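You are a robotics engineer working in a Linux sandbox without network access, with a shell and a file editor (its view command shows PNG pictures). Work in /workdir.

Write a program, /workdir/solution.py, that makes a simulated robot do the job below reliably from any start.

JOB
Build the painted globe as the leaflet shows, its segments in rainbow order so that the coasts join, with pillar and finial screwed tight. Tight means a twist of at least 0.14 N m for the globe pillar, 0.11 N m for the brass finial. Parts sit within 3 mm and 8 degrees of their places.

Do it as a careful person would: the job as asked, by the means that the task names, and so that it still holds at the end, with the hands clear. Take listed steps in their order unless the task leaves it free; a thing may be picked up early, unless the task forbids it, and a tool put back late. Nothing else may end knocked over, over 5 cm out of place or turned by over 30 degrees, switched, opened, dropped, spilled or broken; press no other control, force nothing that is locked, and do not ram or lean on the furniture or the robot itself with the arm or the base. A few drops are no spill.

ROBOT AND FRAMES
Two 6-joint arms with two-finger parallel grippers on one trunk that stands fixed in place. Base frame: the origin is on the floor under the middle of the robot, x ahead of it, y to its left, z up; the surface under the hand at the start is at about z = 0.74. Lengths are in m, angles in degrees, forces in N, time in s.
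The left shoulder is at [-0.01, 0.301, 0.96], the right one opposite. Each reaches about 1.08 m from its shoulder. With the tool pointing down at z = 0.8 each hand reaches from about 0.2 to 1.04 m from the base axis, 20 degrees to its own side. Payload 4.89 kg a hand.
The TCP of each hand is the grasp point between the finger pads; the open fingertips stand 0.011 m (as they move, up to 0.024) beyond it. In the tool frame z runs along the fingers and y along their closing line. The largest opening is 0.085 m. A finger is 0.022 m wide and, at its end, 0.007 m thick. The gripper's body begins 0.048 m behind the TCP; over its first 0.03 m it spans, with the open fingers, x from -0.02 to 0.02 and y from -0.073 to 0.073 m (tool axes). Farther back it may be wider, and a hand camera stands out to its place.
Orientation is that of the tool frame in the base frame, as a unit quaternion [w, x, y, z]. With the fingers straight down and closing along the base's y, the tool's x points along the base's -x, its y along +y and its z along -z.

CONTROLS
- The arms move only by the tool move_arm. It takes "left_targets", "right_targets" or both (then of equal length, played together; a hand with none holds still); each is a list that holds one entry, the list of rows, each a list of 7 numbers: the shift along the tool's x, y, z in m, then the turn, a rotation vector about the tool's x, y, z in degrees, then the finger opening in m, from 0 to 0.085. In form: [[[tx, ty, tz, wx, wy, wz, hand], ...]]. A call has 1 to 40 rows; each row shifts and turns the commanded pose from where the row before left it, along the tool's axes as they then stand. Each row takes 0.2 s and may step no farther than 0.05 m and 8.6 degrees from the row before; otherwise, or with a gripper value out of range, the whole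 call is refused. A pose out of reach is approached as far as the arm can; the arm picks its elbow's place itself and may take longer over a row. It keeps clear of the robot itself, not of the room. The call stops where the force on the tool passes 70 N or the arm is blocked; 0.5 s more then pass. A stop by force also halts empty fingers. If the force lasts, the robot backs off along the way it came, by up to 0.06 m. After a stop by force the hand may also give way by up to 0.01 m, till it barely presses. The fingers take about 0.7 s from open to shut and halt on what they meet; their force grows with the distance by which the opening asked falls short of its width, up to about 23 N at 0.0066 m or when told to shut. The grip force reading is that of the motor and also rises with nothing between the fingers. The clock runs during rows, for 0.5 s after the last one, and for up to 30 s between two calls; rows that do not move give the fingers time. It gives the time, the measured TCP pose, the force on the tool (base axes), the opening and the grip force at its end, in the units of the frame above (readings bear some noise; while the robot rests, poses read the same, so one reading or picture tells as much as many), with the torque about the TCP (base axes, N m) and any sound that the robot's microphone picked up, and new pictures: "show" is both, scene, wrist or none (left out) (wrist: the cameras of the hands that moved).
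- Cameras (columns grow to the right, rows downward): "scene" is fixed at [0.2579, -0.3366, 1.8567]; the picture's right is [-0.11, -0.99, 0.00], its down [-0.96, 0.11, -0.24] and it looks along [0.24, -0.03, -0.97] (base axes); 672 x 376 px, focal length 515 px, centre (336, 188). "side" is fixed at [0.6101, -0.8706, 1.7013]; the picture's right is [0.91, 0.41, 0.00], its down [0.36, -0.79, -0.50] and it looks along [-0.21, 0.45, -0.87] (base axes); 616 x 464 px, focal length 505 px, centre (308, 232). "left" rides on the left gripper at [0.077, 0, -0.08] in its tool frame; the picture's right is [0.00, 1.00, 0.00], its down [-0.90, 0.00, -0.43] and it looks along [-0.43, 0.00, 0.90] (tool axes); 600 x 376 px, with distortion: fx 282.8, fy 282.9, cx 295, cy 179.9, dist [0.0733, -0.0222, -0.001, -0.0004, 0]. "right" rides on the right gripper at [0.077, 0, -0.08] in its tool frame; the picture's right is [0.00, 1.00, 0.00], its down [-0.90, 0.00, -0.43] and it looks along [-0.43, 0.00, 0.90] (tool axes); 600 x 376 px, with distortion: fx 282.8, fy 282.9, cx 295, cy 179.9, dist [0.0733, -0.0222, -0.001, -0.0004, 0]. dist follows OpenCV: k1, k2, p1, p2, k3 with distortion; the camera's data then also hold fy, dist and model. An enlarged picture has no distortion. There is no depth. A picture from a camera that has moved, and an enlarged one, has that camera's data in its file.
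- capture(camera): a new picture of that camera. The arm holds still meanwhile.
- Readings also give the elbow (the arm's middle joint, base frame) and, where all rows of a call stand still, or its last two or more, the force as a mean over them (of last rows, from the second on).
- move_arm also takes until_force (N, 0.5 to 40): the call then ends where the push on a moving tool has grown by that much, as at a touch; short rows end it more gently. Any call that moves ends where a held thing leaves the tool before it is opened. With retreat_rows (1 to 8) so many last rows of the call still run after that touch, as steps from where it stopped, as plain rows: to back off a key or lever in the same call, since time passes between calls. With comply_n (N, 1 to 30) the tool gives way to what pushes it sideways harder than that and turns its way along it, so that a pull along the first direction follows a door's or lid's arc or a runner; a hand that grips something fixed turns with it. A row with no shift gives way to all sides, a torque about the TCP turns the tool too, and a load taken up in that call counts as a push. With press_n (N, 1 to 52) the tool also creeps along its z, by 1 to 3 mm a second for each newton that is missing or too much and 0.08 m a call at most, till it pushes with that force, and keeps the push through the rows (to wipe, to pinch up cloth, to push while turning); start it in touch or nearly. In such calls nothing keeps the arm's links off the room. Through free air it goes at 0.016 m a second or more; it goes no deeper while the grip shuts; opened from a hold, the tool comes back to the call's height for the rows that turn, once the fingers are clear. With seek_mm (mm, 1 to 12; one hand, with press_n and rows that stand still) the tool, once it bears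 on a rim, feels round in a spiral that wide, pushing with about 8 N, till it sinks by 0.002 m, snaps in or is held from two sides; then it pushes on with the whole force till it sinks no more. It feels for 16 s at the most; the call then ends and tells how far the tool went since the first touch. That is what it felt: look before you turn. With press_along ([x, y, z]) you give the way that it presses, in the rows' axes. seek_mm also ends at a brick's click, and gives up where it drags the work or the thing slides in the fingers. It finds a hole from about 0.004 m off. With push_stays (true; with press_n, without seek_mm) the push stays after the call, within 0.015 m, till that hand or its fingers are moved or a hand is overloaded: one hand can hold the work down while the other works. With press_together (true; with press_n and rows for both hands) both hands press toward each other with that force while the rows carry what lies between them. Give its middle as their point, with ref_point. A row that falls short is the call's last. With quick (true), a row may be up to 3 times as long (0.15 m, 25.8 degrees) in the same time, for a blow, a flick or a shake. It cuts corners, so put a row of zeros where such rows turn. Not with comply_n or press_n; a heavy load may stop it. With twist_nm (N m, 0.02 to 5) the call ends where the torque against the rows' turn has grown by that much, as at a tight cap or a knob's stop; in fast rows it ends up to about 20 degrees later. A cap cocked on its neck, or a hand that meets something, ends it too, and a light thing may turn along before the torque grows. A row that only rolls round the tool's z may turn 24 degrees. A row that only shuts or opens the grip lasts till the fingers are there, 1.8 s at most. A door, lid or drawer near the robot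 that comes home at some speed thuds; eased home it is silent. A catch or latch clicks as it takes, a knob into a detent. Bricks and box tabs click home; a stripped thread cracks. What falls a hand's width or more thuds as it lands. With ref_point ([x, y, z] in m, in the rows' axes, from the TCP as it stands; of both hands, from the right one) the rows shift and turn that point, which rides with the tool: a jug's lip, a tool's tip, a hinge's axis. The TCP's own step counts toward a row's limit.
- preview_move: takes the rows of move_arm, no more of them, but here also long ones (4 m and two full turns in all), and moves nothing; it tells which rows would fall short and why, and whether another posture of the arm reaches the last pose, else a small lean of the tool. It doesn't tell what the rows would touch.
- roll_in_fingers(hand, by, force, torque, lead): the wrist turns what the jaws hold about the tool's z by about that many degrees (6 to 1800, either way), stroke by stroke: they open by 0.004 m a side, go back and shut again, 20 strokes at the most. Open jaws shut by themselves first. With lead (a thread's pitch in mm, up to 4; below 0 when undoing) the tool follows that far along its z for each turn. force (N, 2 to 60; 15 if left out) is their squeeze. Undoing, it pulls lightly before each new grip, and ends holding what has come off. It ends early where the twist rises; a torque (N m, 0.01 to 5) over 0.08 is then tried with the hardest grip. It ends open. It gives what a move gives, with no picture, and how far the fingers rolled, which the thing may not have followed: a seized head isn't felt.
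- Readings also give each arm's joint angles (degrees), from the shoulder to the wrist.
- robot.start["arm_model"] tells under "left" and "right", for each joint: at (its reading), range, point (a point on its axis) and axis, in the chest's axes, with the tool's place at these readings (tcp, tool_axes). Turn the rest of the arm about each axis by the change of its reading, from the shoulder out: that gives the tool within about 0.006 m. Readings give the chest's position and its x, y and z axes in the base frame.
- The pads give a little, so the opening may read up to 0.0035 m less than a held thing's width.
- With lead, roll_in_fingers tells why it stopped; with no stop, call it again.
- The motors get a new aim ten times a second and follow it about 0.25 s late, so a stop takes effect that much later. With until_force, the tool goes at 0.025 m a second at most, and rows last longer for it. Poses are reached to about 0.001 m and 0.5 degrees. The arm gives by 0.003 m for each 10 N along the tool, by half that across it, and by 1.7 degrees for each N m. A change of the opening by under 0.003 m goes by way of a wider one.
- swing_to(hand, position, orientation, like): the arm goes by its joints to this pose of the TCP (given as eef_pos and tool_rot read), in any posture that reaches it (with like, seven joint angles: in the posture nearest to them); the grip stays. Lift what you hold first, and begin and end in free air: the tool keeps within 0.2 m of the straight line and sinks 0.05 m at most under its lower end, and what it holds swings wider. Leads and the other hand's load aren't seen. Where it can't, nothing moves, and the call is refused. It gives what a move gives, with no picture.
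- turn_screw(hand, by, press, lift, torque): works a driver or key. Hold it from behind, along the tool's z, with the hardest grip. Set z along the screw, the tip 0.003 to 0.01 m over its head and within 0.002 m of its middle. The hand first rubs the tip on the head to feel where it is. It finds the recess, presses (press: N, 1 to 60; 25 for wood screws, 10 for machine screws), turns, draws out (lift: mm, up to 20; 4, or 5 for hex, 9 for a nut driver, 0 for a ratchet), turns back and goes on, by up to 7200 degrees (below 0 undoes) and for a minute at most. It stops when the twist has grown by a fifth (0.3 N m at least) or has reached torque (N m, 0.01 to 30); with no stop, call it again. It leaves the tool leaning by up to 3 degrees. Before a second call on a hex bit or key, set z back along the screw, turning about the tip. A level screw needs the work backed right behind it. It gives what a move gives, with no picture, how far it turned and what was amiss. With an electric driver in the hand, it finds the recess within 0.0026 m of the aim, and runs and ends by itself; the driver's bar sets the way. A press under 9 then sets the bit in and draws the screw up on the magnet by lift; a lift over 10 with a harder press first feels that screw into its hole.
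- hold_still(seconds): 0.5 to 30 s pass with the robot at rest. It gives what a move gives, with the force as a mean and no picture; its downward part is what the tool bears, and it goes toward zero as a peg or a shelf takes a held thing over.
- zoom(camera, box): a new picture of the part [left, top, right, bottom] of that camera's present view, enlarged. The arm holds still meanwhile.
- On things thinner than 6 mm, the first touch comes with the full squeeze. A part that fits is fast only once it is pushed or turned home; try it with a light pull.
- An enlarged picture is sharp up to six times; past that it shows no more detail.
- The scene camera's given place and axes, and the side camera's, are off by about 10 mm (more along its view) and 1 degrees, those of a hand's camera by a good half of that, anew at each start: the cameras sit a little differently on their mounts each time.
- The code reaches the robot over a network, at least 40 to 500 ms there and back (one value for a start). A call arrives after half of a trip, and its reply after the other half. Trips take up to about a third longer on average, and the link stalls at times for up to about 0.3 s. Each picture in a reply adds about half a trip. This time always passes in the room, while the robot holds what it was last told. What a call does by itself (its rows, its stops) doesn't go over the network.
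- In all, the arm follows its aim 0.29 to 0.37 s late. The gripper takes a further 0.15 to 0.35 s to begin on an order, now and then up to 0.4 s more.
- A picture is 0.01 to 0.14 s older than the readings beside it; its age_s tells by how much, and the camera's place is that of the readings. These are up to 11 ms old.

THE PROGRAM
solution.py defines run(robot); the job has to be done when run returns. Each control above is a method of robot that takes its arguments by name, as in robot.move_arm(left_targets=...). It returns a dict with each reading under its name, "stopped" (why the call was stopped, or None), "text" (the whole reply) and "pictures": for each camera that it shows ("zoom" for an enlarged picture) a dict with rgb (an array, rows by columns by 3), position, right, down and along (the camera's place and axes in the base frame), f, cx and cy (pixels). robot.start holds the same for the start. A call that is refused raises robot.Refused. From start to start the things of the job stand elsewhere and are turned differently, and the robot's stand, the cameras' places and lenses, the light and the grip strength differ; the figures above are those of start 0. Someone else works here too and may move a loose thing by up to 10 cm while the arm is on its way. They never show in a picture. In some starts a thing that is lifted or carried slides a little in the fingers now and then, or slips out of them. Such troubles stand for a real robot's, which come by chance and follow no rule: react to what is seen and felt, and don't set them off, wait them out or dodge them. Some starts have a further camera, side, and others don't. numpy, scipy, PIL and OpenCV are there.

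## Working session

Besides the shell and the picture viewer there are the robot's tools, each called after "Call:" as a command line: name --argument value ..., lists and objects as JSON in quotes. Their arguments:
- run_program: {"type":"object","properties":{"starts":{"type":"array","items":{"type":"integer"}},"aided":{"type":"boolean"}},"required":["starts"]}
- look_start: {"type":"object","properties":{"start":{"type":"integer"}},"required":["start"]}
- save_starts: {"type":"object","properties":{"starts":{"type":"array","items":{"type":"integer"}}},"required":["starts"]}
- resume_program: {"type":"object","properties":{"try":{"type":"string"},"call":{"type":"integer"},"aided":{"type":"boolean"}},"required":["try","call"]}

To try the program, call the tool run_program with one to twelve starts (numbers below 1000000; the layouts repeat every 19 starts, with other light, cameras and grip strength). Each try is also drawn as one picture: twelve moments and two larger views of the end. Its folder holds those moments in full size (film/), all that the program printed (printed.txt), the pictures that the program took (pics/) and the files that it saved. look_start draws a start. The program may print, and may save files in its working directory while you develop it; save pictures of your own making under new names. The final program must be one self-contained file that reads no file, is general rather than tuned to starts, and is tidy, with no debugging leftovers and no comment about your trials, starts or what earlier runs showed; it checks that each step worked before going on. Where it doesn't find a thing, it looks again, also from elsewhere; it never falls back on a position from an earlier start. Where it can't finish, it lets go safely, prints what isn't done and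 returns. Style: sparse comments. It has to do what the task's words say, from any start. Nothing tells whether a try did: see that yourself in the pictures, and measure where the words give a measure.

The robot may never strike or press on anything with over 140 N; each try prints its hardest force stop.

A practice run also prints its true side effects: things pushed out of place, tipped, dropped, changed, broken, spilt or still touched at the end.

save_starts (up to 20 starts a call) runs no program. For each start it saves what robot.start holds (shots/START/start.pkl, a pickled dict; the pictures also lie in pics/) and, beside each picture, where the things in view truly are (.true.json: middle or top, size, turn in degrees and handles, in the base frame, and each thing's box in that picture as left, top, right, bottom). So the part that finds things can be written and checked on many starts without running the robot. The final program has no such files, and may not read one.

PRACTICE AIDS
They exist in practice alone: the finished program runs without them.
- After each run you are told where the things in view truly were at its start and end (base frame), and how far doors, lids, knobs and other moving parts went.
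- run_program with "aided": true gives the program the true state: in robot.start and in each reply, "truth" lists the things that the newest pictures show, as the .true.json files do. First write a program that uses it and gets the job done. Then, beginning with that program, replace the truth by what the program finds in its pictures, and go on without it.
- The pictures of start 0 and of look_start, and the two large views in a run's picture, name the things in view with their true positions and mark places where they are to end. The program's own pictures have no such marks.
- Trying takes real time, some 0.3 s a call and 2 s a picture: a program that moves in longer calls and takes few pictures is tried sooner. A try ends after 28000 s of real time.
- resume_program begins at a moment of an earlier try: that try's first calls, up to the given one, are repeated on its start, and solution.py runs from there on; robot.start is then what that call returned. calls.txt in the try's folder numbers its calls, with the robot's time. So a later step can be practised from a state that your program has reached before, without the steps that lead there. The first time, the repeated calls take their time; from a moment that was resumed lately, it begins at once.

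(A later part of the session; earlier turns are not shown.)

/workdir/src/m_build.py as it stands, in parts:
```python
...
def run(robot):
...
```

Call:
run_program --starts '[153,154,155,156,157,158,159,160,161,162,163,164]'

```text
start 153: the program ran to its end; ended at 1417 s after 868 calls; force stops 0; side effects: none; picture: runs/042_start153/film.png
truly, at the start (base frame, m): weighted globe foot middle [0.499, -0.237, 0.757], turned 4.0 degrees; south cap middle [0.354, -0.183, 0.793], turned -170.0 degrees; red globe segment middle [0.626, -0.142, 0.79], turned -20.0 degrees; orange globe segment middle [0.629, -0.278, 0.79], turned 163.0 degrees; yellow globe segment middle [0.481, -0.604, 0.79], turned -26.0 degrees; green globe segment middle [0.494, 0.081, 0.79], turned 120.0 degrees; teal globe segment middle [0.505, -0.491, 0.799], turned -119.0 degrees; blue globe segment middle [0.508, -0.111, 0.79], turned 131.0 degrees; purple globe segment middle [0.68, 0.053, 0.771], turned 82.0 degrees; pink globe segment middle [0.617, -0.618, 0.79], turned -165.0 degrees; north cap middle [0.397, -0.37, 0.761], turned -90.0 degrees; globe pillar middle [0.519, -0.392, 0.84], turned 158.0 degrees; brass finial middle [0.587, -0.375, 0.754], turned 147.0 degrees; drying board middle [0.475, -0.029, 0.749], turned -91.0 degrees; drying board middle [0.498, -0.492, 0.749], turned -89.0 degrees; black spacer middle [0.427, 0.18, 0.744], turned -180.0 degrees
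truly, at the end (base frame, m): weighted globe foot middle [0.507, -0.233, 0.757], turned -9.0 degrees; south cap middle [0.507, -0.233, 0.855], turned -172.0 degrees; red globe segment middle [0.483, -0.265, 0.874], turned -127.0 degrees; orange globe segment middle [0.512, -0.272, 0.874], turned -82.0 degrees; yellow globe segment middle [0.539, -0.257, 0.874], turned -37.0 degrees; green globe segment middle [0.547, -0.228, 0.874], turned 8.0 degrees; teal globe segment middle [0.531, -0.202, 0.874], turned 53.0 degrees; blue globe segment middle [0.502, -0.194, 0.874], turned 98.0 degrees; purple globe segment middle [0.475, -0.209, 0.874], turned 142.0 degrees; pink globe segment middle [0.468, -0.239, 0.874], turned -172.0 degrees; north cap middle [0.507, -0.233, 0.931], turned -83.0 degrees; globe pillar middle [0.507, -0.233, 0.862], turned 150.0 degrees; brass finial middle [0.507, -0.233, 0.967], turned 154.0 degrees; leaflet middle [0.827, -0.234, 0.873], turned -83.0 degrees; drying board middle [0.498, -0.492, 0.749], turned -89.0 degrees; red hill wheel middle [0.497, 0.48, 0.748], turned -146.0 degrees
The pillar holds a twist of 0.23 N m.
Looking again: red has been moved
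The finial holds a twist of 0.17 N m.
The globe is built.

start 154: the program ran to its end; ended at 1829 s after 911 calls; force stops 0; side effects: none; picture: runs/042_start154/film.png
truly, at the start (base frame, m): weighted globe foot middle [0.497, -0.25, 0.757], turned -90.0 degrees; south cap middle [0.406, -0.116, 0.793], turned -93.0 degrees; red globe segment middle [0.557, 0.108, 0.79], turned -17.0 degrees; orange globe segment middle [0.558, -0.526, 0.799], turned -96.0 degrees; yellow globe segment middle [0.491, -0.649, 0.79], turned 56.0 degrees; green globe segment middle [0.421, 0.113, 0.79], turned -120.0 degrees; teal globe segment middle [0.603, -0.212, 0.79], turned -1.0 degrees; blue globe segment middle [0.558, -0.122, 0.79], turned -71.0 degrees; purple globe segment middle [0.793, -0.02, 0.79], turned 101.0 degrees; pink globe segment middle [0.647, -0.581, 0.79], turned 60.0 degrees; north cap middle [0.407, -0.381, 0.761], turned -90.0 degrees; globe pillar middle [0.51, -0.394, 0.84], turned -25.0 degrees; brass finial middle [0.404, -0.27, 0.754], turned -6.0 degrees; drying board middle [0.497, 0.0, 0.749], turned -90.0 degrees; drying board middle [0.497, -0.5, 0.749], turned -90.0 degrees; green tree wheel middle [0.512, 0.2, 0.748], turned -163.0 degrees
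truly, at the end (base frame, m): weighted globe foot middle [0.497, -0.247, 0.757], turned -96.0 degrees; south cap middle [0.498, -0.247, 0.855], turned -94.0 degrees; red globe segment middle [0.468, -0.273, 0.874], turned -140.0 degrees; orange globe segment middle [0.495, -0.286, 0.874], turned -95.0 degrees; yellow globe segment middle [0.524, -0.277, 0.874], turned -50.0 degrees; green globe segment middle [0.538, -0.25, 0.874], turned -5.0 degrees; teal globe segment middle [0.528, -0.221, 0.874], turned 41.0 degrees; blue globe segment middle [0.501, -0.208, 0.874], turned 87.0 degrees; purple globe segment middle [0.471, -0.217, 0.874], turned 131.0 degrees; pink globe segment middle [0.458, -0.244, 0.874], turned 176.0 degrees; north cap middle [0.498, -0.247, 0.931], turned -79.0 degrees; globe pillar middle [0.497, -0.247, 0.862], turned -21.0 degrees; brass finial middle [0.497, -0.247, 0.967], turned -101.0 degrees; leaflet middle [0.772, -0.291, 0.873], turned -89.0 degrees; drying board middle [0.497, -0.5, 0.749], turned -90.0 degrees
The pillar holds a twist of 0.18 N m.
Looking again: green has been moved
Looking again: green is not where it was
Looking again: green is not where it was
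The finial holds a twist of 0.20 N m.
The globe is built.

start 155: the program ran to its end; ended at 1654 s after 796 calls; force stops 0; side effects: none; picture: runs/042_start155/film.png
truly, at the start (base frame, m): weighted globe foot middle [0.589, -0.358, 0.757], turned 93.0 degrees; south cap middle [0.555, -0.198, 0.793], turned -97.0 degrees; red globe segment middle [0.434, -0.247, 0.79], turned 24.0 degrees; orange globe segment middle [0.648, -0.526, 0.799], turned 144.0 degrees; yellow globe segment middle [0.46, -0.659, 0.77], turned -147.0 degrees; green globe segment middle [0.444, -0.153, 0.79], turned -78.0 degrees; teal globe segment middle [0.537, -0.666, 0.79], turned 155.0 degrees; blue globe segment middle [0.411, 0.071, 0.79], turned 90.0 degrees; purple globe segment middle [0.686, -0.075, 0.799], turned 85.0 degrees; pink globe segment middle [0.54, -0.53, 0.799], turned -93.0 degrees; north cap middle [0.422, -0.421, 0.761], turned -90.0 degrees; globe pillar middle [0.559, 0.074, 0.84], turned 172.0 degrees; brass finial middle [0.724, -0.275, 0.754], turned -124.0 degrees; drying board middle [0.547, -0.05, 0.749], turned -90.0 degrees; drying board middle [0.559, -0.547, 0.749], turned -89.0 degrees; black spacer middle [0.477, 0.13, 0.744], turned -180.0 degrees
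truly, at the end (base frame, m): weighted globe foot middle [0.589, -0.358, 0.757], turned 91.0 degrees; south cap middle [0.588, -0.358, 0.855], turned -100.0 degrees; red globe segment middle [0.556, -0.381, 0.874], turned -145.0 degrees; orange globe segment middle [0.581, -0.397, 0.874], turned -100.0 degrees; yellow globe segment middle [0.611, -0.391, 0.874], turned -55.0 degrees; green globe segment middle [0.628, -0.366, 0.874], turned -11.0 degrees; teal globe segment middle [0.621, -0.336, 0.874], turned 35.0 degrees; blue globe segment middle [0.596, -0.319, 0.874], turned 80.0 degrees; purple globe segment middle [0.566, -0.326, 0.874], turned 125.0 degrees; pink globe segment middle [0.549, -0.351, 0.874], turned 169.0 degrees; north cap middle [0.588, -0.358, 0.931], turned -90.0 degrees; globe pillar middle [0.589, -0.358, 0.862], turned 176.0 degrees; brass finial middle [0.589, -0.358, 0.967], turned -117.0 degrees; drying board middle [0.559, -0.547, 0.749], turned -89.0 degrees
The pillar holds a twist of 0.20 N m.
The finial holds a twist of 0.15 N m.
The globe is built.

start 156: the program ran to its end; ended at 1281 s after 774 calls; force stops 0; side effects: none; picture: runs/042_start156/film.png
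truly, at the start (base frame, m): weighted globe foot middle [0.497, -0.25, 0.757], turned -90.0 degrees; south cap middle [0.383, -0.114, 0.793], turned 94.0 degrees; red globe segment middle [0.5, 0.116, 0.77], turned -128.0 degrees; orange globe segment middle [0.579, -0.468, 0.799], turned -88.0 degrees; yellow globe segment middle [0.305, -0.588, 0.79], turned -59.0 degrees; green globe segment middle [0.608, -0.325, 0.79], turned 101.0 degrees; teal globe segment middle [0.638, -0.595, 0.79], turned -107.0 degrees; blue globe segment middle [0.388, 0.102, 0.79], turned 174.0 degrees; purple globe segment middle [0.726, 0.042, 0.79], turned -150.0 degrees; pink globe segment middle [0.486, -0.593, 0.79], turned -58.0 degrees; north cap middle [0.397, -0.37, 0.761], turned -90.0 degrees; globe pillar middle [0.391, -0.219, 0.84], turned -152.0 degrees; brass finial middle [0.399, -0.589, 0.754], turned -85.0 degrees; drying board middle [0.497, 0.0, 0.749], turned -90.0 degrees; drying board middle [0.492, -0.489, 0.749], turned -91.0 degrees; black spacer middle [0.427, 0.18, 0.744], turned -180.0 degrees
truly, at the end (base frame, m): weighted globe foot middle [0.499, -0.249, 0.757], turned -111.0 degrees; south cap middle [0.499, -0.249, 0.855], turned 92.0 degrees; red globe segment middle [0.472, -0.277, 0.874], turned -133.0 degrees; orange globe segment middle [0.501, -0.288, 0.874], turned -88.0 degrees; yellow globe segment middle [0.528, -0.276, 0.874], turned -43.0 degrees; green globe segment middle [0.539, -0.248, 0.874], turned 2.0 degrees; teal globe segment middle [0.527, -0.22, 0.874], turned 47.0 degrees; blue globe segment middle [0.498, -0.209, 0.874], turned 92.0 degrees; purple globe segment middle [0.471, -0.222, 0.874], turned 137.0 degrees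; pink globe segment middle [0.46, -0.25, 0.874], turned -178.0 degrees; north cap middle [0.499, -0.249, 0.931], turned -91.0 degrees; globe pillar middle [0.499, -0.249, 0.862], turned -163.0 degrees; brass finial middle [0.499, -0.249, 0.967], turned -85.0 degrees; leaflet middle [0.824, -0.263, 0.873], turned -75.0 degrees; drying board middle [0.492, -0.489, 0.749], turned -91.0 degrees
The pillar holds a twist of 0.19 N m.
The finial holds a twist of 0.15 N m.
The globe is built.

start 157: the program ran to its end; ended at 1275 s after 779 calls; force stops 0; side effects: none; picture: runs/042_start157/film.png
truly, at the start (base frame, m): weighted globe foot middle [0.497, -0.35, 0.757], turned -90.0 degrees; south cap middle [0.37, -0.23, 0.793], turned -89.0 degrees; red globe segment middle [0.409, 0.014, 0.77], turned -19.0 degrees; orange globe segment middle [0.637, -0.421, 0.79], turned 97.0 degrees; yellow globe segment middle [0.369, -0.671, 0.79], turned -37.0 degrees; green globe segment middle [0.546, -0.204, 0.79], turned 42.0 degrees; teal globe segment middle [0.602, -0.527, 0.77], turned -13.0 degrees; blue globe segment middle [0.438, -0.119, 0.799], turned -169.0 degrees; purple globe segment middle [0.636, 0.04, 0.77], turned -179.0 degrees; pink globe segment middle [0.468, -0.612, 0.799], turned 86.0 degrees; north cap middle [0.408, -0.477, 0.761], turned -94.0 degrees; globe pillar middle [0.383, -0.33, 0.84], turned -125.0 degrees; brass finial middle [0.656, -0.271, 0.754], turned -38.0 degrees; drying board middle [0.509, -0.618, 0.749], turned -94.0 degrees; drying board middle [0.476, -0.093, 0.749], turned -87.0 degrees; green tree wheel middle [0.512, 0.1, 0.748], turned -163.0 degrees
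truly, at the end (base frame, m): weighted globe foot middle [0.497, -0.35, 0.757], turned -91.0 degrees; south cap middle [0.497, -0.349, 0.855], turned -91.0 degrees; red globe segment middle [0.468, -0.378, 0.874], turned -136.0 degrees; orange globe segment middle [0.496, -0.389, 0.874], turned -91.0 degrees; yellow globe segment middle [0.524, -0.378, 0.874], turned -46.0 degrees; green globe segment middle [0.536, -0.35, 0.874], turned -1.0 degrees; teal globe segment middle [0.525, -0.322, 0.874], turned 44.0 degrees; blue globe segment middle [0.497, -0.31, 0.874], turned 89.0 degrees; purple globe segment middle [0.469, -0.321, 0.874], turned 134.0 degrees; pink globe segment middle [0.457, -0.349, 0.874], turned 179.0 degrees; north cap middle [0.497, -0.35, 0.931], turned -95.0 degrees; globe pillar middle [0.497, -0.35, 0.862], turned -118.0 degrees; brass finial middle [0.497, -0.35, 0.967], turned -35.0 degrees; drying board middle [0.509, -0.618, 0.749], turned -94.0 degrees; leaflet middle [0.814, -0.242, 0.873], turned -82.0 degrees
The pillar holds a twist of 0.19 N m.
The finial holds a twist of 0.17 N m.
The globe is built.

start 158: the program ran to its end; ended at 2227 s after 1313 calls; force stops 0; side effects: none; picture: runs/042_start158/film.png
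truly, at the start (base frame, m): weighted globe foot middle [0.533, -0.295, 0.757], turned -88.0 degrees; south cap middle [0.468, -0.152, 0.793], turned -3.0 degrees; red globe segment middle [0.587, -0.144, 0.79], turned -117.0 degrees; orange globe segment middle [0.712, -0.269, 0.79], turned -180.0 degrees; yellow globe segment middle [0.466, -0.566, 0.799], turned 20.0 degrees; green globe segment middle [0.495, 0.022, 0.79], turned 31.0 degrees; teal globe segment middle [0.716, -0.364, 0.79], turned 94.0 degrees; blue globe segment middle [0.462, 0.088, 0.771], turned -133.0 degrees; purple globe segment middle [0.813, -0.03, 0.79], turned -46.0 degrees; pink globe segment middle [0.469, -0.652, 0.79], turned 83.0 degrees; north cap middle [0.434, -0.433, 0.761], turned -88.0 degrees; globe pillar middle [0.411, -0.267, 0.84], turned 103.0 degrees; brass finial middle [0.733, -0.454, 0.754], turned -81.0 degrees; drying board middle [0.543, -0.037, 0.749], turned -92.0 degrees; drying board middle [0.547, -0.55, 0.749], turned -90.0 degrees; black spacer middle [0.491, 0.131, 0.744], turned -145.0 degrees
truly, at the end (base frame, m): weighted globe foot middle [0.533, -0.297, 0.757], turned -90.0 degrees; south cap middle [0.533, -0.297, 0.855], turned -8.0 degrees; red globe segment middle [0.501, -0.32, 0.874], turned -142.0 degrees; orange globe segment middle [0.527, -0.336, 0.874], turned -98.0 degrees; yellow globe segment middle [0.557, -0.328, 0.874], turned -53.0 degrees; green globe segment middle [0.572, -0.302, 0.874], turned -8.0 degrees; teal globe segment middle [0.565, -0.273, 0.874], turned 37.0 degrees; blue globe segment middle [0.538, -0.257, 0.874], turned 82.0 degrees; purple globe segment middle [0.509, -0.265, 0.874], turned 127.0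 degrees; pink globe segment middle [0.493, -0.291, 0.874], turned 172.0 degrees; north cap middle [0.533, -0.297, 0.931], turned -83.0 degrees; globe pillar middle [0.533, -0.297, 0.862], turned 109.0 degrees; brass finial middle [0.533, -0.297, 0.967], turned -82.0 degrees; leaflet middle [0.885, -0.309, 0.873], turned -85.0 degrees; drying board middle [0.547, -0.548, 0.749], turned -89.0 degrees
The pillar holds a twist of 0.20 N m.
Looking again: orange has been moved
Looking again: teal slipped out of the fingers
Looking again: teal slipped out of the fingers
Looking again: teal slipped out of the fingers
Looking again: teal slipped out of the fingers
Looking again: teal slipped out of the fingers
The finial holds a twist of 0.19 N m.
The globe is built.

start 159: the program ran to its end; ended at 1450 s after 814 calls; force stops 0; side effects: none; picture: runs/042_start159/film.png
truly, at the start (base frame, m): weighted globe foot middle [0.559, -0.247, 0.757], turned 144.0 degrees; south cap middle [0.399, -0.134, 0.793], turned -85.0 degrees; red globe segment middle [0.51, 0.094, 0.79], turned 142.0 degrees; orange globe segment middle [0.673, -0.419, 0.79], turned -38.0 degrees; yellow globe segment middle [0.343, -0.533, 0.799], turned -169.0 degrees; green globe segment middle [0.519, -0.022, 0.799], turned -91.0 degrees; teal globe segment middle [0.76, -0.441, 0.79], turned -87.0 degrees; blue globe segment middle [0.348, 0.068, 0.79], turned -46.0 degrees; purple globe segment middle [0.554, -0.133, 0.755], turned 33.0 degrees; pink globe segment middle [0.4, -0.626, 0.79], turned -116.0 degrees; north cap middle [0.396, -0.359, 0.761], turned -89.0 degrees; globe pillar middle [0.603, 0.103, 0.84], turned 18.0 degrees; brass finial middle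 [0.39, -0.225, 0.754], turned 22.0 degrees; drying board middle [0.478, -0.018, 0.749], turned -91.0 degrees; drying board middle [0.497, -0.5, 0.749], turned -90.0 degrees; leaflet middle [0.806, -0.143, 0.873], turned -95.0 degrees
truly, at the end (base frame, m): weighted globe foot middle [0.559, -0.248, 0.757], turned 143.0 degrees; south cap middle [0.56, -0.248, 0.855], turned -87.0 degrees; red globe segment middle [0.533, -0.277, 0.874], turned -131.0 degrees; orange globe segment middle [0.562, -0.288, 0.874], turned -87.0 degrees; yellow globe segment middle [0.589, -0.275, 0.874], turned -42.0 degrees; green globe segment middle [0.599, -0.246, 0.874], turned 3.0 degrees; teal globe segment middle [0.587, -0.218, 0.874], turned 48.0 degrees; blue globe segment middle [0.558, -0.208, 0.874], turned 93.0 degrees; purple globe segment middle [0.531, -0.221, 0.874], turned 138.0 degrees; pink globe segment middle [0.52, -0.25, 0.874], turned -177.0 degrees; north cap middle [0.56, -0.248, 0.931], turned -88.0 degrees; globe pillar middle [0.559, -0.248, 0.862], turned 24.0 degrees; brass finial middle [0.559, -0.248, 0.967], turned 23.0 degrees; drying board middle [0.497, -0.5, 0.749], turned -90.0 degrees; leaflet middle [0.807, -0.146, 0.873], turned -94.0 degrees
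The pillar holds a twist of 0.21 N m.
The finial holds a twist of 0.16 N m.
The globe is built.

start 160: the program ran to its end; ended at 1276 s after 736 calls; force stops 0; side effects: none; picture: runs/042_start160/film.png
truly, at the start (base frame, m): weighted globe foot middle [0.497, -0.35, 0.757], turned -90.0 degrees; south cap middle [0.397, -0.23, 0.793], turned -90.0 degrees; red globe segment middle [0.493, -0.014, 0.79], turned -144.0 degrees; orange globe segment middle [0.588, -0.486, 0.77], turned -67.0 degrees; yellow globe segment middle [0.659, -0.397, 0.771], turned 144.0 degrees; green globe segment middle [0.362, -0.353, 0.79], turned -56.0 degrees; teal globe segment middle [0.494, -0.683, 0.79], turned 134.0 degrees; blue globe segment middle [0.464, -0.126, 0.799], turned 111.0 degrees; purple globe segment middle [0.707, -0.079, 0.79], turned -63.0 degrees; pink globe segment middle [0.385, -0.714, 0.79], turned 83.0 degrees; north cap middle [0.394, -0.489, 0.761], turned -89.0 degrees; globe pillar middle [0.604, -0.279, 0.84], turned -77.0 degrees; brass finial middle [0.53, -0.219, 0.754], turned 42.0 degrees; drying board middle [0.497, -0.6, 0.749], turned -90.0 degrees; drying board middle [0.497, -0.1, 0.749], turned -90.0 degrees; green tree wheel middle [0.512, 0.1, 0.748], turned -163.0 degrees
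truly, at the end (base frame, m): weighted globe foot middle [0.497, -0.35, 0.757], turned -91.0 degrees; south cap middle [0.498, -0.35, 0.855], turned -91.0 degrees; red globe segment middle [0.469, -0.377, 0.874], turned -136.0 degrees; orange globe segment middle [0.497, -0.389, 0.874], turned -90.0 degrees; yellow globe segment middle [0.525, -0.378, 0.874], turned -46.0 degrees; green globe segment middle [0.537, -0.351, 0.874], turned -1.0 degrees; teal globe segment middle [0.526, -0.322, 0.874], turned 45.0 degrees; blue globe segment middle [0.498, -0.31, 0.874], turned 89.0 degrees; purple globe segment middle [0.47, -0.321, 0.874], turned 134.0 degrees; pink globe segment middle [0.458, -0.349, 0.874], turned 179.0 degrees; north cap middle [0.498, -0.35, 0.931], turned -99.0 degrees; globe pillar middle [0.497, -0.35, 0.862], turned -68.0 degrees; brass finial middle [0.497, -0.35, 0.967], turned 130.0 degrees; drying board middle [0.497, -0.6, 0.749], turned -90.0 degrees
The pillar holds a twist of 0.19 N m.
The finial holds a twist of 0.15 N m.
The globe is built.

start 161: the program ran to its end; ended at 1601 s after 907 calls; force stops 0; side effects: none; picture: runs/042_start161/film.png
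truly, at the start (base frame, m): weighted globe foot middle [0.578, -0.286, 0.757], turned -112.0 degrees; south cap middle [0.397, -0.213, 0.793], turned -8.0 degrees; red globe segment middle [0.572, 0.114, 0.755], turned 159.0 degrees; orange globe segment middle [0.633, -0.462, 0.799], turned 61.0 degrees; yellow globe segment middle [0.556, -0.604, 0.79], turned 86.0 degrees; green globe segment middle [0.354, 0.121, 0.79], turned 166.0 degrees; teal globe segment middle [0.373, -0.648, 0.79], turned 100.0 degrees; blue globe segment middle [0.411, -0.101, 0.79], turned 173.0 degrees; purple globe segment middle [0.53, -0.096, 0.77], turned -23.0 degrees; pink globe segment middle [0.466, -0.606, 0.79], turned 73.0 degrees; north cap middle [0.411, -0.35, 0.761], turned -87.0 degrees; globe pillar middle [0.63, -0.117, 0.84], turned 160.0 degrees; brass finial middle [0.498, -0.12, 0.754], turned 72.0 degrees; drying board middle [0.511, -0.49, 0.749], turned -92.0 degrees; drying board middle [0.497, 0.0, 0.749], turned -90.0 degrees; green tree wheel middle [0.512, 0.2, 0.748], turned -163.0 degrees
truly, at the end (base frame, m): weighted globe foot middle [0.577, -0.286, 0.757], turned -119.0 degrees; south cap middle [0.577, -0.287, 0.855], turned -8.0 degrees; red globe segment middle [0.545, -0.311, 0.874], turned -143.0 degrees; orange globe segment middle [0.571, -0.326, 0.874], turned -98.0 degrees; yellow globe segment middle [0.6, -0.319, 0.874], turned -53.0 degrees; green globe segment middle [0.616, -0.292, 0.874], turned -7.0 degrees; teal globe segment middle [0.608, -0.263, 0.874], turned 38.0 degrees; blue globe segment middle [0.583, -0.247, 0.874], turned 82.0 degrees; purple globe segment middle [0.553, -0.255, 0.874], turned 127.0 degrees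; pink globe segment middle [0.537, -0.281, 0.874], turned 172.0 degrees; north cap middle [0.577, -0.287, 0.931], turned -86.0 degrees; globe pillar middle [0.577, -0.286, 0.862], turned 163.0 degrees; brass finial middle [0.577, -0.286, 0.967], turned 79.0 degrees; drying board middle [0.511, -0.49, 0.749], turned -92.0 degrees; red hill wheel middle [0.497, 0.48, 0.748], turned -146.0 degrees
The pillar holds a twist of 0.18 N m.
Looking again: purple slipped out of the fingers
Looking again: purple slipped out of the fingers
The finial holds a twist of 0.19 N m.
The globe is built.

start 162: the program ran to its end; ended at 1372 s after 767 calls; force stops 0; side effects: none; picture: runs/042_start162/film.png
truly, at the start (base frame, m): weighted globe foot middle [0.497, -0.25, 0.757], turned -90.0 degrees; south cap middle [0.398, -0.111, 0.793], turned -91.0 degrees; red globe segment middle [0.486, 0.031, 0.799], turned -79.0 degrees; orange globe segment middle [0.509, -0.463, 0.799], turned -20.0 degrees; yellow globe segment middle [0.343, -0.519, 0.799], turned -82.0 degrees; green globe segment middle [0.598, -0.09, 0.779], turned 159.0 degrees; teal globe segment middle [0.438, -0.632, 0.79], turned 143.0 degrees; blue globe segment middle [0.337, 0.145, 0.771], turned 134.0 degrees; purple globe segment middle [0.651, 0.087, 0.755], turned -9.0 degrees; pink globe segment middle [0.625, -0.253, 0.79], turned -51.0 degrees; north cap middle [0.373, -0.367, 0.761], turned -92.0 degrees; globe pillar middle [0.575, -0.134, 0.84], turned 132.0 degrees; brass finial middle [0.654, -0.414, 0.754], turned 33.0 degrees; drying board middle [0.497, -0.5, 0.749], turned -90.0 degrees; drying board middle [0.506, 0.015, 0.749], turned -97.0 degrees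; leaflet middle [0.796, -0.271, 0.873], turned -90.0 degrees
truly, at the end (base frame, m): weighted globe foot middle [0.497, -0.25, 0.757], turned -90.0 degrees; south cap middle [0.497, -0.25, 0.855], turned -92.0 degrees; red globe segment middle [0.468, -0.277, 0.874], turned -137.0 degrees; orange globe segment middle [0.496, -0.289, 0.874], turned -91.0 degrees; yellow globe segment middle [0.524, -0.279, 0.874], turned -47.0 degrees; green globe segment middle [0.536, -0.251, 0.874], turned -2.0 degrees; teal globe segment middle [0.526, -0.223, 0.874], turned 43.0 degrees; blue globe segment middle [0.499, -0.21, 0.874], turned 88.0 degrees; purple globe segment middle [0.47, -0.221, 0.874], turned 133.0 degrees; pink globe segment middle [0.457, -0.248, 0.874], turned 178.0 degrees; north cap middle [0.497, -0.25, 0.931], turned -92.0 degrees; globe pillar middle [0.497, -0.25, 0.862], turned 141.0 degrees; brass finial middle [0.497, -0.25, 0.967], turned 41.0 degrees; leaflet middle [0.796, -0.271, 0.873], turned -90.0 degrees; drying board middle [0.497, -0.5, 0.749], turned -90.0 degrees; red hill wheel middle [0.497, 0.48, 0.748], turned -146.0 degrees
The pillar holds a twist of 0.21 N m.
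The finial holds a twist of 0.19 N m.
The globe is built.

start 163: the program ran to its end; ended at 1290 s after 743 calls; force stops 0; side effects: none; picture: runs/042_start163/film.png
truly, at the start (base frame, m): weighted globe foot middle [0.454, -0.263, 0.757], turned -95.0 degrees; south cap middle [0.34, -0.119, 0.793], turned -87.0 degrees; red globe segment middle [0.368, 0.102, 0.79], turned 89.0 degrees; orange globe segment middle [0.625, -0.596, 0.79], turned 73.0 degrees; yellow globe segment middle [0.507, -0.405, 0.79], turned -75.0 degrees; green globe segment middle [0.542, -0.127, 0.79], turned -176.0 degrees; teal globe segment middle [0.394, -0.612, 0.79], turned -179.0 degrees; blue globe segment middle [0.561, 0.087, 0.79], turned -34.0 degrees; purple globe segment middle [0.512, -0.035, 0.799], turned -81.0 degrees; pink globe segment middle [0.415, -0.398, 0.79], turned -124.0 degrees; north cap middle [0.309, -0.271, 0.761], turned -93.0 degrees; globe pillar middle [0.442, -0.131, 0.84], turned -59.0 degrees; brass finial middle [0.564, -0.332, 0.754], turned 83.0 degrees; drying board middle [0.447, -0.5, 0.749], turned -90.0 degrees; drying board middle [0.441, -0.003, 0.749], turned -90.0 degrees; green tree wheel middle [0.462, 0.2, 0.748], turned -163.0 degrees
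truly, at the end (base frame, m): weighted globe foot middle [0.455, -0.261, 0.757], turned -105.0 degrees; south cap middle [0.455, -0.261, 0.855], turned -89.0 degrees; red globe segment middle [0.428, -0.289, 0.874], turned -134.0 degrees; orange globe segment middle [0.455, -0.3, 0.874], turned -89.0 degrees; yellow globe segment middle [0.483, -0.289, 0.874], turned -44.0 degrees; green globe segment middle [0.495, -0.26, 0.874], turned 1.0 degrees; teal globe segment middle [0.483, -0.232, 0.874], turned 46.0 degrees; blue globe segment middle [0.454, -0.221, 0.874], turned 90.0 degrees; purple globe segment middle [0.427, -0.233, 0.874], turned 136.0 degrees; pink globe segment middle [0.415, -0.262, 0.874], turned -179.0 degrees; north cap middle [0.455, -0.261, 0.931], turned -97.0 degrees; globe pillar middle [0.455, -0.261, 0.862], turned -57.0 degrees; brass finial middle [0.455, -0.261, 0.967], turned 87.0 degrees; leaflet middle [0.757, -0.27, 0.873], turned -96.0 degrees; red hill wheel middle [0.447, 0.48, 0.748], turned -146.0 degrees; drying board middle [0.447, -0.5, 0.749], turned -90.0 degrees
The pillar holds a twist of 0.18 N m.
The finial holds a twist of 0.17 N m.
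The globe is built.

start 164: the program ran to its end; ended at 1387 s after 827 calls; force stops 0; side effects: none; picture: runs/042_start164/film.png
truly, at the start (base frame, m): weighted globe foot middle [0.547, -0.35, 0.757], turned -90.0 degrees; south cap middle [0.447, -0.23, 0.793], turned -90.0 degrees; red globe segment middle [0.436, -0.118, 0.799], turned -10.0 degrees; orange globe segment middle [0.459, -0.673, 0.79], turned 147.0 degrees; yellow globe segment middle [0.425, -0.366, 0.79], turned 84.0 degrees; green globe segment middle [0.557, 0.008, 0.755], turned 7.0 degrees; teal globe segment middle [0.658, -0.403, 0.79], turned 4.0 degrees; blue globe segment middle [0.501, 0.001, 0.79], turned 60.0 degrees; purple globe segment middle [0.665, -0.222, 0.79], turned -173.0 degrees; pink globe segment middle [0.717, -0.689, 0.79], turned -21.0 degrees; north cap middle [0.456, -0.481, 0.761], turned -92.0 degrees; globe pillar middle [0.547, -0.195, 0.84], turned -18.0 degrees; brass finial middle [0.711, -0.307, 0.754], turned 41.0 degrees; drying board middle [0.547, -0.1, 0.749], turned -90.0 degrees; green tree wheel middle [0.562, 0.1, 0.748], turned -163.0 degrees; black spacer middle [0.477, 0.08, 0.744], turned -180.0 degrees
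truly, at the end (base frame, m): weighted globe foot middle [0.548, -0.35, 0.757], turned -91.0 degrees; south cap middle [0.548, -0.35, 0.855], turned -91.0 degrees; red globe segment middle [0.52, -0.377, 0.874], turned -136.0 degrees; orange globe segment middle [0.547, -0.39, 0.874], turned -91.0 degrees; yellow globe segment middle [0.575, -0.379, 0.874], turned -46.0 degrees; green globe segment middle [0.588, -0.351, 0.874], turned -1.0 degrees; teal globe segment middle [0.577, -0.323, 0.874], turned 44.0 degrees; blue globe segment middle [0.549, -0.31, 0.874], turned 89.0 degrees; purple globe segment middle [0.521, -0.321, 0.874], turned 134.0 degrees; pink globe segment middle [0.509, -0.349, 0.874], turned 179.0 degrees; north cap middle [0.548, -0.35, 0.931], turned -95.0 degrees; globe pillar middle [0.548, -0.35, 0.862], turned -11.0 degrees; brass finial middle [0.548, -0.35, 0.967], turned 44.0 degrees
The pillar holds a twist of 0.20 N m.
Looking again: pink has been moved
The finial holds a twist of 0.15 N m.
The globe is built.
```

View /workdir/runs/042_start158/film.png

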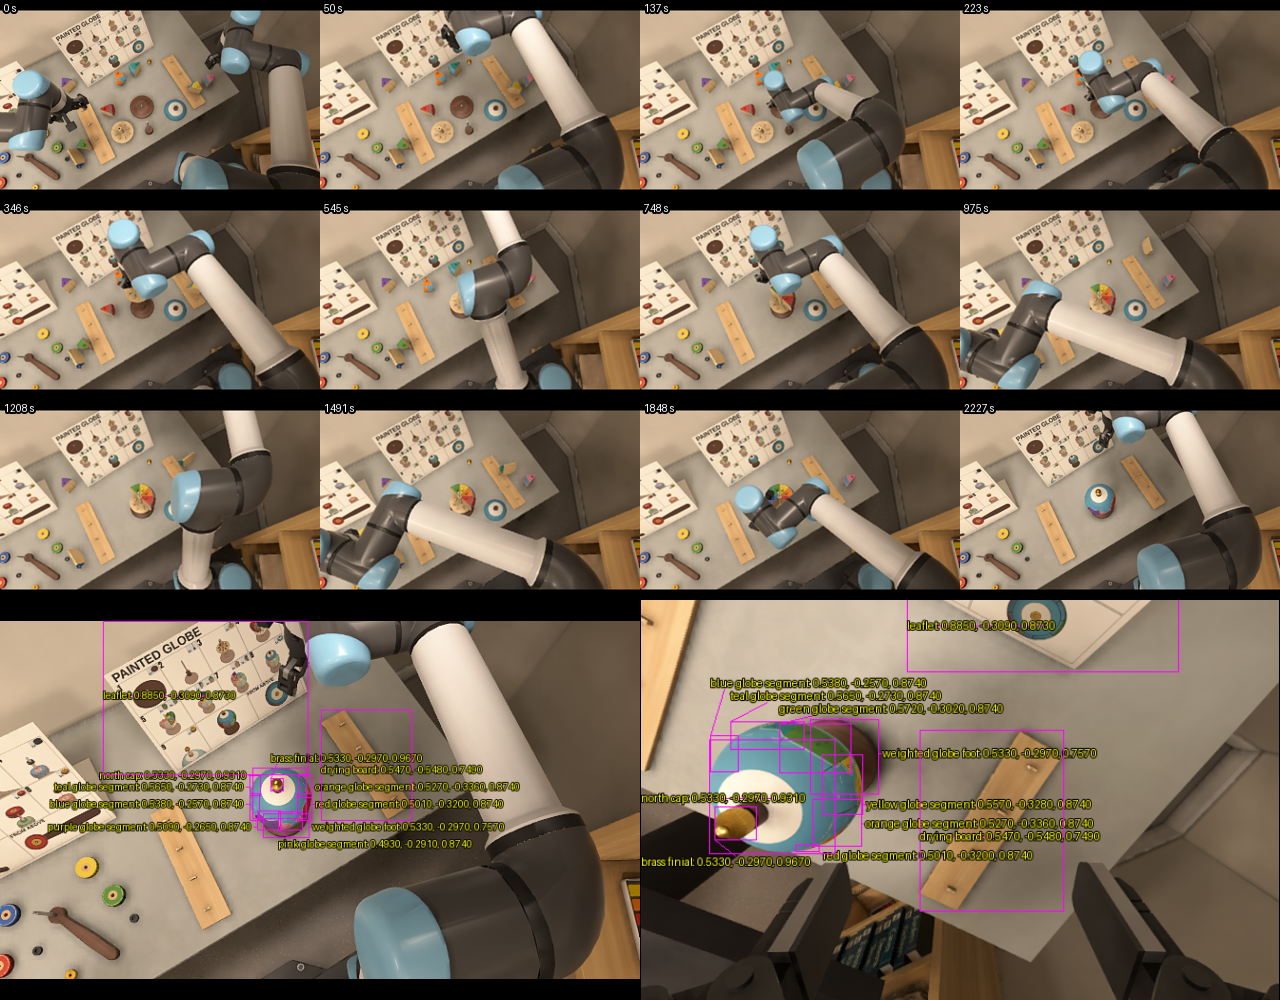

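```bash
cd /workdir && cmp solution.py tools/final_v4.txt && echo same; grep -h twist runs/042_*/printed.txt | sort | uniq -c; ls runs/042_start158 runs/042_start158/film; grep -n -i "thud\|left the tool\|sound\|crack\|click" runs/042_*/calls.txt | cut -c1-260 | head -40; head -5 runs/042_start158/calls.txt | cut -c1-300
```

```text
same
      4 The finial holds a twist of 0.15 N m.
      1 The finial holds a twist of 0.16 N m.
      3 The finial holds a twist of 0.17 N m.
      3 The finial holds a twist of 0.19 N m.
      1 The finial holds a twist of 0.20 N m.
      3 The pillar holds a twist of 0.18 N m.
      3 The pillar holds a twist of 0.19 N m.
      3 The pillar holds a twist of 0.20 N m.
      2 The pillar holds a twist of 0.21 N m.
      1 The pillar holds a twist of 0.23 N m.
runs/042_start158:
calls.txt
film
film.png
pics
printed.txt
solution.py

runs/042_start158/film:
00_0s.png
01_50s.png
02_137s.png
03_223s.png
04_346s.png
05_545s.png
06_748s.png
07_975s.png
08_1208s.png
09_1491s.png
10_1848s.png
11_2227s.png
1 5.7 s move_arm
2 7.8 s move_arm
3 9.0 s move_arm
4 9.1 s zoom
5 11.4 s move_arm
```

```bash
cd /workdir && export OMP_NUM_THREADS=1 OPENBLAS_NUM_THREADS=1; cat tools/pic.py; cat tools/mont.py; sed -n 1,80p tools/dev.py; ls runs/042_start158/pics | wc -l; ls runs/042_start158/pics | head -5; grep -v "move_arm$\|zoom$\|preview_move$" runs/042_start158/calls.txt | cut -c1-200 | head -50
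```

```text
import sys,glob
d='runs/'+sys.argv[1]; z=[int(l.split()[0]) for l in open(d+'/calls.txt') if l.strip().endswith('zoom')]; f=sorted(glob.glob(d+'/pics/*_zoom.png'),key=lambda s:int(s.split('/')[-1].split('_')[0]))
if len(z)!=len(f): print('count',len(z),len(f),file=sys.stderr)
print(' '.join(f[z.index(int(n))] for n in sys.argv[2:]))
import sys,cv2,numpy as np,glob,os
out=sys.argv[1]; cols=int(sys.argv[2]); sc=float(sys.argv[3]); fs=sys.argv[4:]
ims=[cv2.imread(f) for f in fs]
H=max(i.shape[0] for i in ims); W=max(i.shape[1] for i in ims)
o=[]
for f,i in zip(fs,ims):
    c=np.zeros((H,W,3),np.uint8); c[:i.shape[0],:i.shape[1]]=i
    c=cv2.resize(c,None,fx=sc,fy=sc,interpolation=cv2.INTER_AREA if sc<1 else cv2.INTER_CUBIC)
    cv2.putText(c,os.path.basename(f)[:-4],(3,12),0,0.4,(0,255,0),1); o.append(c)
while len(o)%cols: o.append(o[0]*0)
cv2.imwrite(out,np.vstack([np.hstack(o[i:i+cols]) for i in range(0,len(o),cols)]))
import glob,pickle,sys,time,os
for f in sorted(glob.glob('/workdir/src/[a-w]_*.py')): exec(compile(open(f).read(),f,'exec'))
def note(*a):
    if os.environ.get("V"): print(*a)
def check(*a): pass
np.set_printoptions(suppress=True,linewidth=200,precision=2)
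NM={'weighted globe foot':'foot','globe pillar':'pillar','south cap':'south','north cap':'north','brass finial':'finial',**{c+' globe segment':c for c in RAINBOW}}
def load(d):
    log,T=pickle.load(open(d+'/log.pkl','rb'))
    V=[View(p,Pose(),np.ones(3),WIDE) for t,L,p in log]; tags=[NM.get(t,t) for t,L,p in log]
    S=[v for v,t in zip(V,tags) if t=='survey']
    if os.path.exists(d+'/cal.pkl'): p,R,pts=pickle.load(open(d+'/cal.pkl','rb')); m=Pose(p,R)
    else: m,pts=calibrate(S); pickle.dump((m.p,m.R,pts),open(d+'/cal.pkl','wb'))
    li=light_colour(S,plane_grid((.35,-.65),(.7,.2),.01,.74))
    for v in V: v.adjust(m,li)
    C={}
    for v,t in zip(V,tags):
        if t!='survey': C.setdefault(t,[]).append(v)
    return S,C,T,m,pts
def tpose(t):
    s=SHAPES[NM[t['name']]]; R=rot_z(t['yaw']); return Pose(np.array(t['centre'])-R@s.middle,R)
def draw(v,items,sc=2,crop=None,others=()):
    im=cv2.resize(v.rgb[...,::-1],None,fx=sc,fy=sc,interpolation=cv2.INTER_CUBIC)
    A=[]
    for shape,pose in items:
        P=pose(shape.outline(pose.local(v.pose.p))[0]); P=P[unhidden(P,v.pose.p,[(shape,pose),*others])&v.free[v.cells(P)]]
        uv=(v.project(P)+.5)*sc-.5; A.append(uv)
        for a in uv: cv2.circle(im,tuple(np.rint(a*16).astype(int)),10,(0,255,0) if shape is not SEGMENT else (255,0,255),-1,cv2.LINE_AA,4)
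    if crop:
        A=np.vstack(A); c=(A.min(0)+A.max(0))/2 if len(A) else (300,200); im=cv2.getRectSubPix(im,crop,tuple(map(float,np.rint(c)-.5)))
    return im
def grid(ims,cols):
    ims=list(ims)
    while len(ims)%cols: ims.append(ims[0]*0)
    return np.vstack([np.hstack(ims[i:i+cols]) for i in range(0,len(ims),cols)])
import json,re
class Run:
    def __init__(s,d):
        s.d=d='runs/'+d; z=[int(l.split()[0]) for l in open(d+'/calls.txt') if l.strip().endswith('zoom')]
        s.f=dict(zip(z,sorted(glob.glob(d+'/pics/*_zoom.png'),key=lambda s:int(s.split('/')[-1].split('_')[0])))); s.z=z
        s.log=open(d+'/log.txt').read().split('\n'); l=[l for l in s.log if 'survey' in l][0]; a,b=re.findall(r'\[([-\d\. e+]+)\]',l)[:2]
        s.mount=Pose(np.array(a.split(),float)*MM,turn(np.array(b.split(),float))); s.light=np.ones(3)
        s.light=light_colour([s.view(n) for n in z[2:12]],plane_grid((.35,-.65),(.7,.2),.01,.74))
    def view(s,n,opening=WIDE):
        j=json.load(open(s.f[n][:-4]+'.json')); j['rgb']=cv2.imread(s.f[n])[...,::-1]; return View(j,s.mount,s.light,opening)
    def before(s,n,k): return [m for m in s.z if m<=n][-k:]
    def lines(s,pat): return [(int(l[1:].split()[0]),l,s.log[i+1]) for i,l in enumerate(s.log) if re.search(pat,l)]
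def replay(run,k,placed,globe):
    """room at the k-th survey of a run"""
    r=Run(run); V=[r.view(m) for m in r.before(r.lines('survey')[k][0],18)]
    room=Room(.74,V,LEAFLET.find(V,calibrate(V)[1],.74)); room.parts={n:globe@SEATS[n] for n in list(SEATS)[:placed]}
    for n in Lookout.LOOSE:
        if n not in room.parts:
            f=Finder(n,room,V).search(); print(n,[(p.p.round(3).tolist(),round(p.tilt),round(float(q),2)) for p,q in f[:2]])
            if f and f[0][1]>.3: room.parts[n]=f[0][0]
    room.map_ground(V); return room,V
class Run2(Run):
    def __init__(s,d):
        s.d=d='runs/'+d; z=[int(l.split()[0]) for l in open(d+'/calls.txt') if l.strip().endswith('zoom')]
        s.f=dict(zip(z,sorted(glob.glob(d+'/pics/*_zoom.png'),key=lambda s:int(s.split('/')[-1].split('_')[0])))); s.z=z
        s.mount,s.light=Pose(),np.ones(3); V=[s.view(n) for n in z[2:18]]
        s.mount=calibrate(V)[0]; s.light=light_colour(V,plane_grid((.35,-.65),(.7,.2),.01,.74))
class FakeArm(Arm):
    def __init__(s,aim=None):
        s.base=np.array([.06,-.42,.96]); s.aim=aim or Pose([.5,-.2,1.08],tool_down(0)); s.opening=WIDE
    roll=0.0
def room_of(r,lo,hi,placed,globe,verbose=True):
    V=[r.view(n) for n in r.z if lo<=n<=hi]
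    room=Room(.74,V,LEAFLET.find(V,calibrate(V)[1],.74)); room.parts={n:globe@SEATS[n] for n in list(SEATS)[:placed]}
    for n in Lookout.LOOSE:
        if n not in room.parts:
            f=Finder(n,room,V).search()
            if verbose: print(n,[(p(SHAPES[n].middle).round(3).tolist(),round(p.tilt),round(float(q),2)) for p,q in f[:2]])
            if f and f[0][1]>.3: room.parts[n]=f[0][0]
    room.map_ground(V); return room,V
def save_room(room,f):
    d=dict(room.__dict__); d['parts']={k:(p.p,p.R) for k,p in room.parts.items()}; d['leaflets']=[(p.p,p.R) for p in room.leaflets]; pickle.dump(d,open(f,'wb'))
def load_room(f):
    d=pickle.load(open(f,'rb')); room=Room.__new__(Room); room.__dict__.update(d); room.parts={k:Pose(*p) for k,p in d['parts'].items()}; room.leaflets=[Pose(*p) for p in d['leaflets']]; return room
714
000_left.json
000_left.png
000_right.json
000_right.png
000_scene.json
125 247.1 s hold_still
475 789.6 s hold_still
572 962.6 s hold_still
689 1175.8 s hold_still
787 1345.3 s hold_still
863 1473.3 s hold_still
1241 2154.3 s hold_still
```

```bash
cd /workdir && for c in 475 572 689 787 863; do sed -n "$((c-12)),$((c+2))p" runs/042_start158/calls.txt | tr '\n' ';'; echo; echo; done
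python - <<'E'
import subprocess
d='runs/042_start158'
z=[int(l.split()[0]) for l in open(d+'/calls.txt') if l.strip().endswith('zoom')]
sel=[]
for c in (475,572,689,787,863):
    sel+= [m for m in z if m<c][-4:]
print(sel)
fs=subprocess.check_output(['python','tools/pic.py','042_start158',*map(str,sel)]).decode().split()
subprocess.run(['python','tools/mont.py','/tmp/m158.png','4','0.5',*fs])
E
```

```text
463 772.4 s zoom;464 772.6 s preview_move;465 776.6 s move_arm;466 776.7 s zoom;467 777.0 s preview_move;468 781.6 s move_arm;469 781.7 s zoom;470 784.5 s move_arm;471 785.9 s move_arm;472 787.5 s move_arm;473 787.6 s preview_move;474 788.5 s move_arm;475 789.6 s hold_still;476 792.7 s move_arm;477 798.3 s move_arm;

560 940.6 s zoom;561 940.8 s preview_move;562 944.6 s move_arm;563 944.7 s zoom;564 945.1 s preview_move;565 954.7 s move_arm;566 954.8 s zoom;567 957.4 s move_arm;568 959.0 s move_arm;569 960.6 s move_arm;570 960.7 s preview_move;571 961.5 s move_arm;572 962.6 s hold_still;573 965.7 s move_arm;574 967.9 s move_arm;

677 1147.3 s preview_move;678 1151.1 s move_arm;679 1151.2 s zoom;680 1151.5 s preview_move;681 1161.1 s move_arm;682 1166.1 s move_arm;683 1166.2 s zoom;684 1169.0 s move_arm;685 1170.6 s move_arm;686 1172.2 s move_arm;687 1172.3 s preview_move;688 1174.7 s move_arm;689 1175.8 s hold_still;690 1175.9 s preview_move;691 1178.1 s move_arm;

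775 1321.5 s zoom;776 1321.7 s preview_move;777 1327.8 s move_arm;778 1328.0 s zoom;779 1328.3 s preview_move;780 1335.4 s move_arm;781 1335.5 s zoom;782 1338.4 s move_arm;783 1340.0 s move_arm;784 1341.5 s move_arm;785 1341.7 s preview_move;786 1344.2 s move_arm;787 1345.3 s hold_still;788 1345.5 s preview_move;789 1347.6 s move_arm;

851 1451.1 s move_arm;852 1451.2 s zoom;853 1451.7 s preview_move;854 1451.8 s preview_move;855 1461.6 s move_arm;856 1463.5 s move_arm;857 1463.6 s zoom;858 1466.5 s move_arm;859 1468.1 s move_arm;860 1469.7 s move_arm;861 1469.9 s preview_move;862 1472.2 s move_arm;863 1473.3 s hold_still;864 1473.4 s preview_move;865 1476.2 s move_arm;

[460, 463, 466, 469, 557, 560, 563, 566, 673, 676, 679, 683, 772, 775, 778, 781, 846, 849, 852, 857]
```

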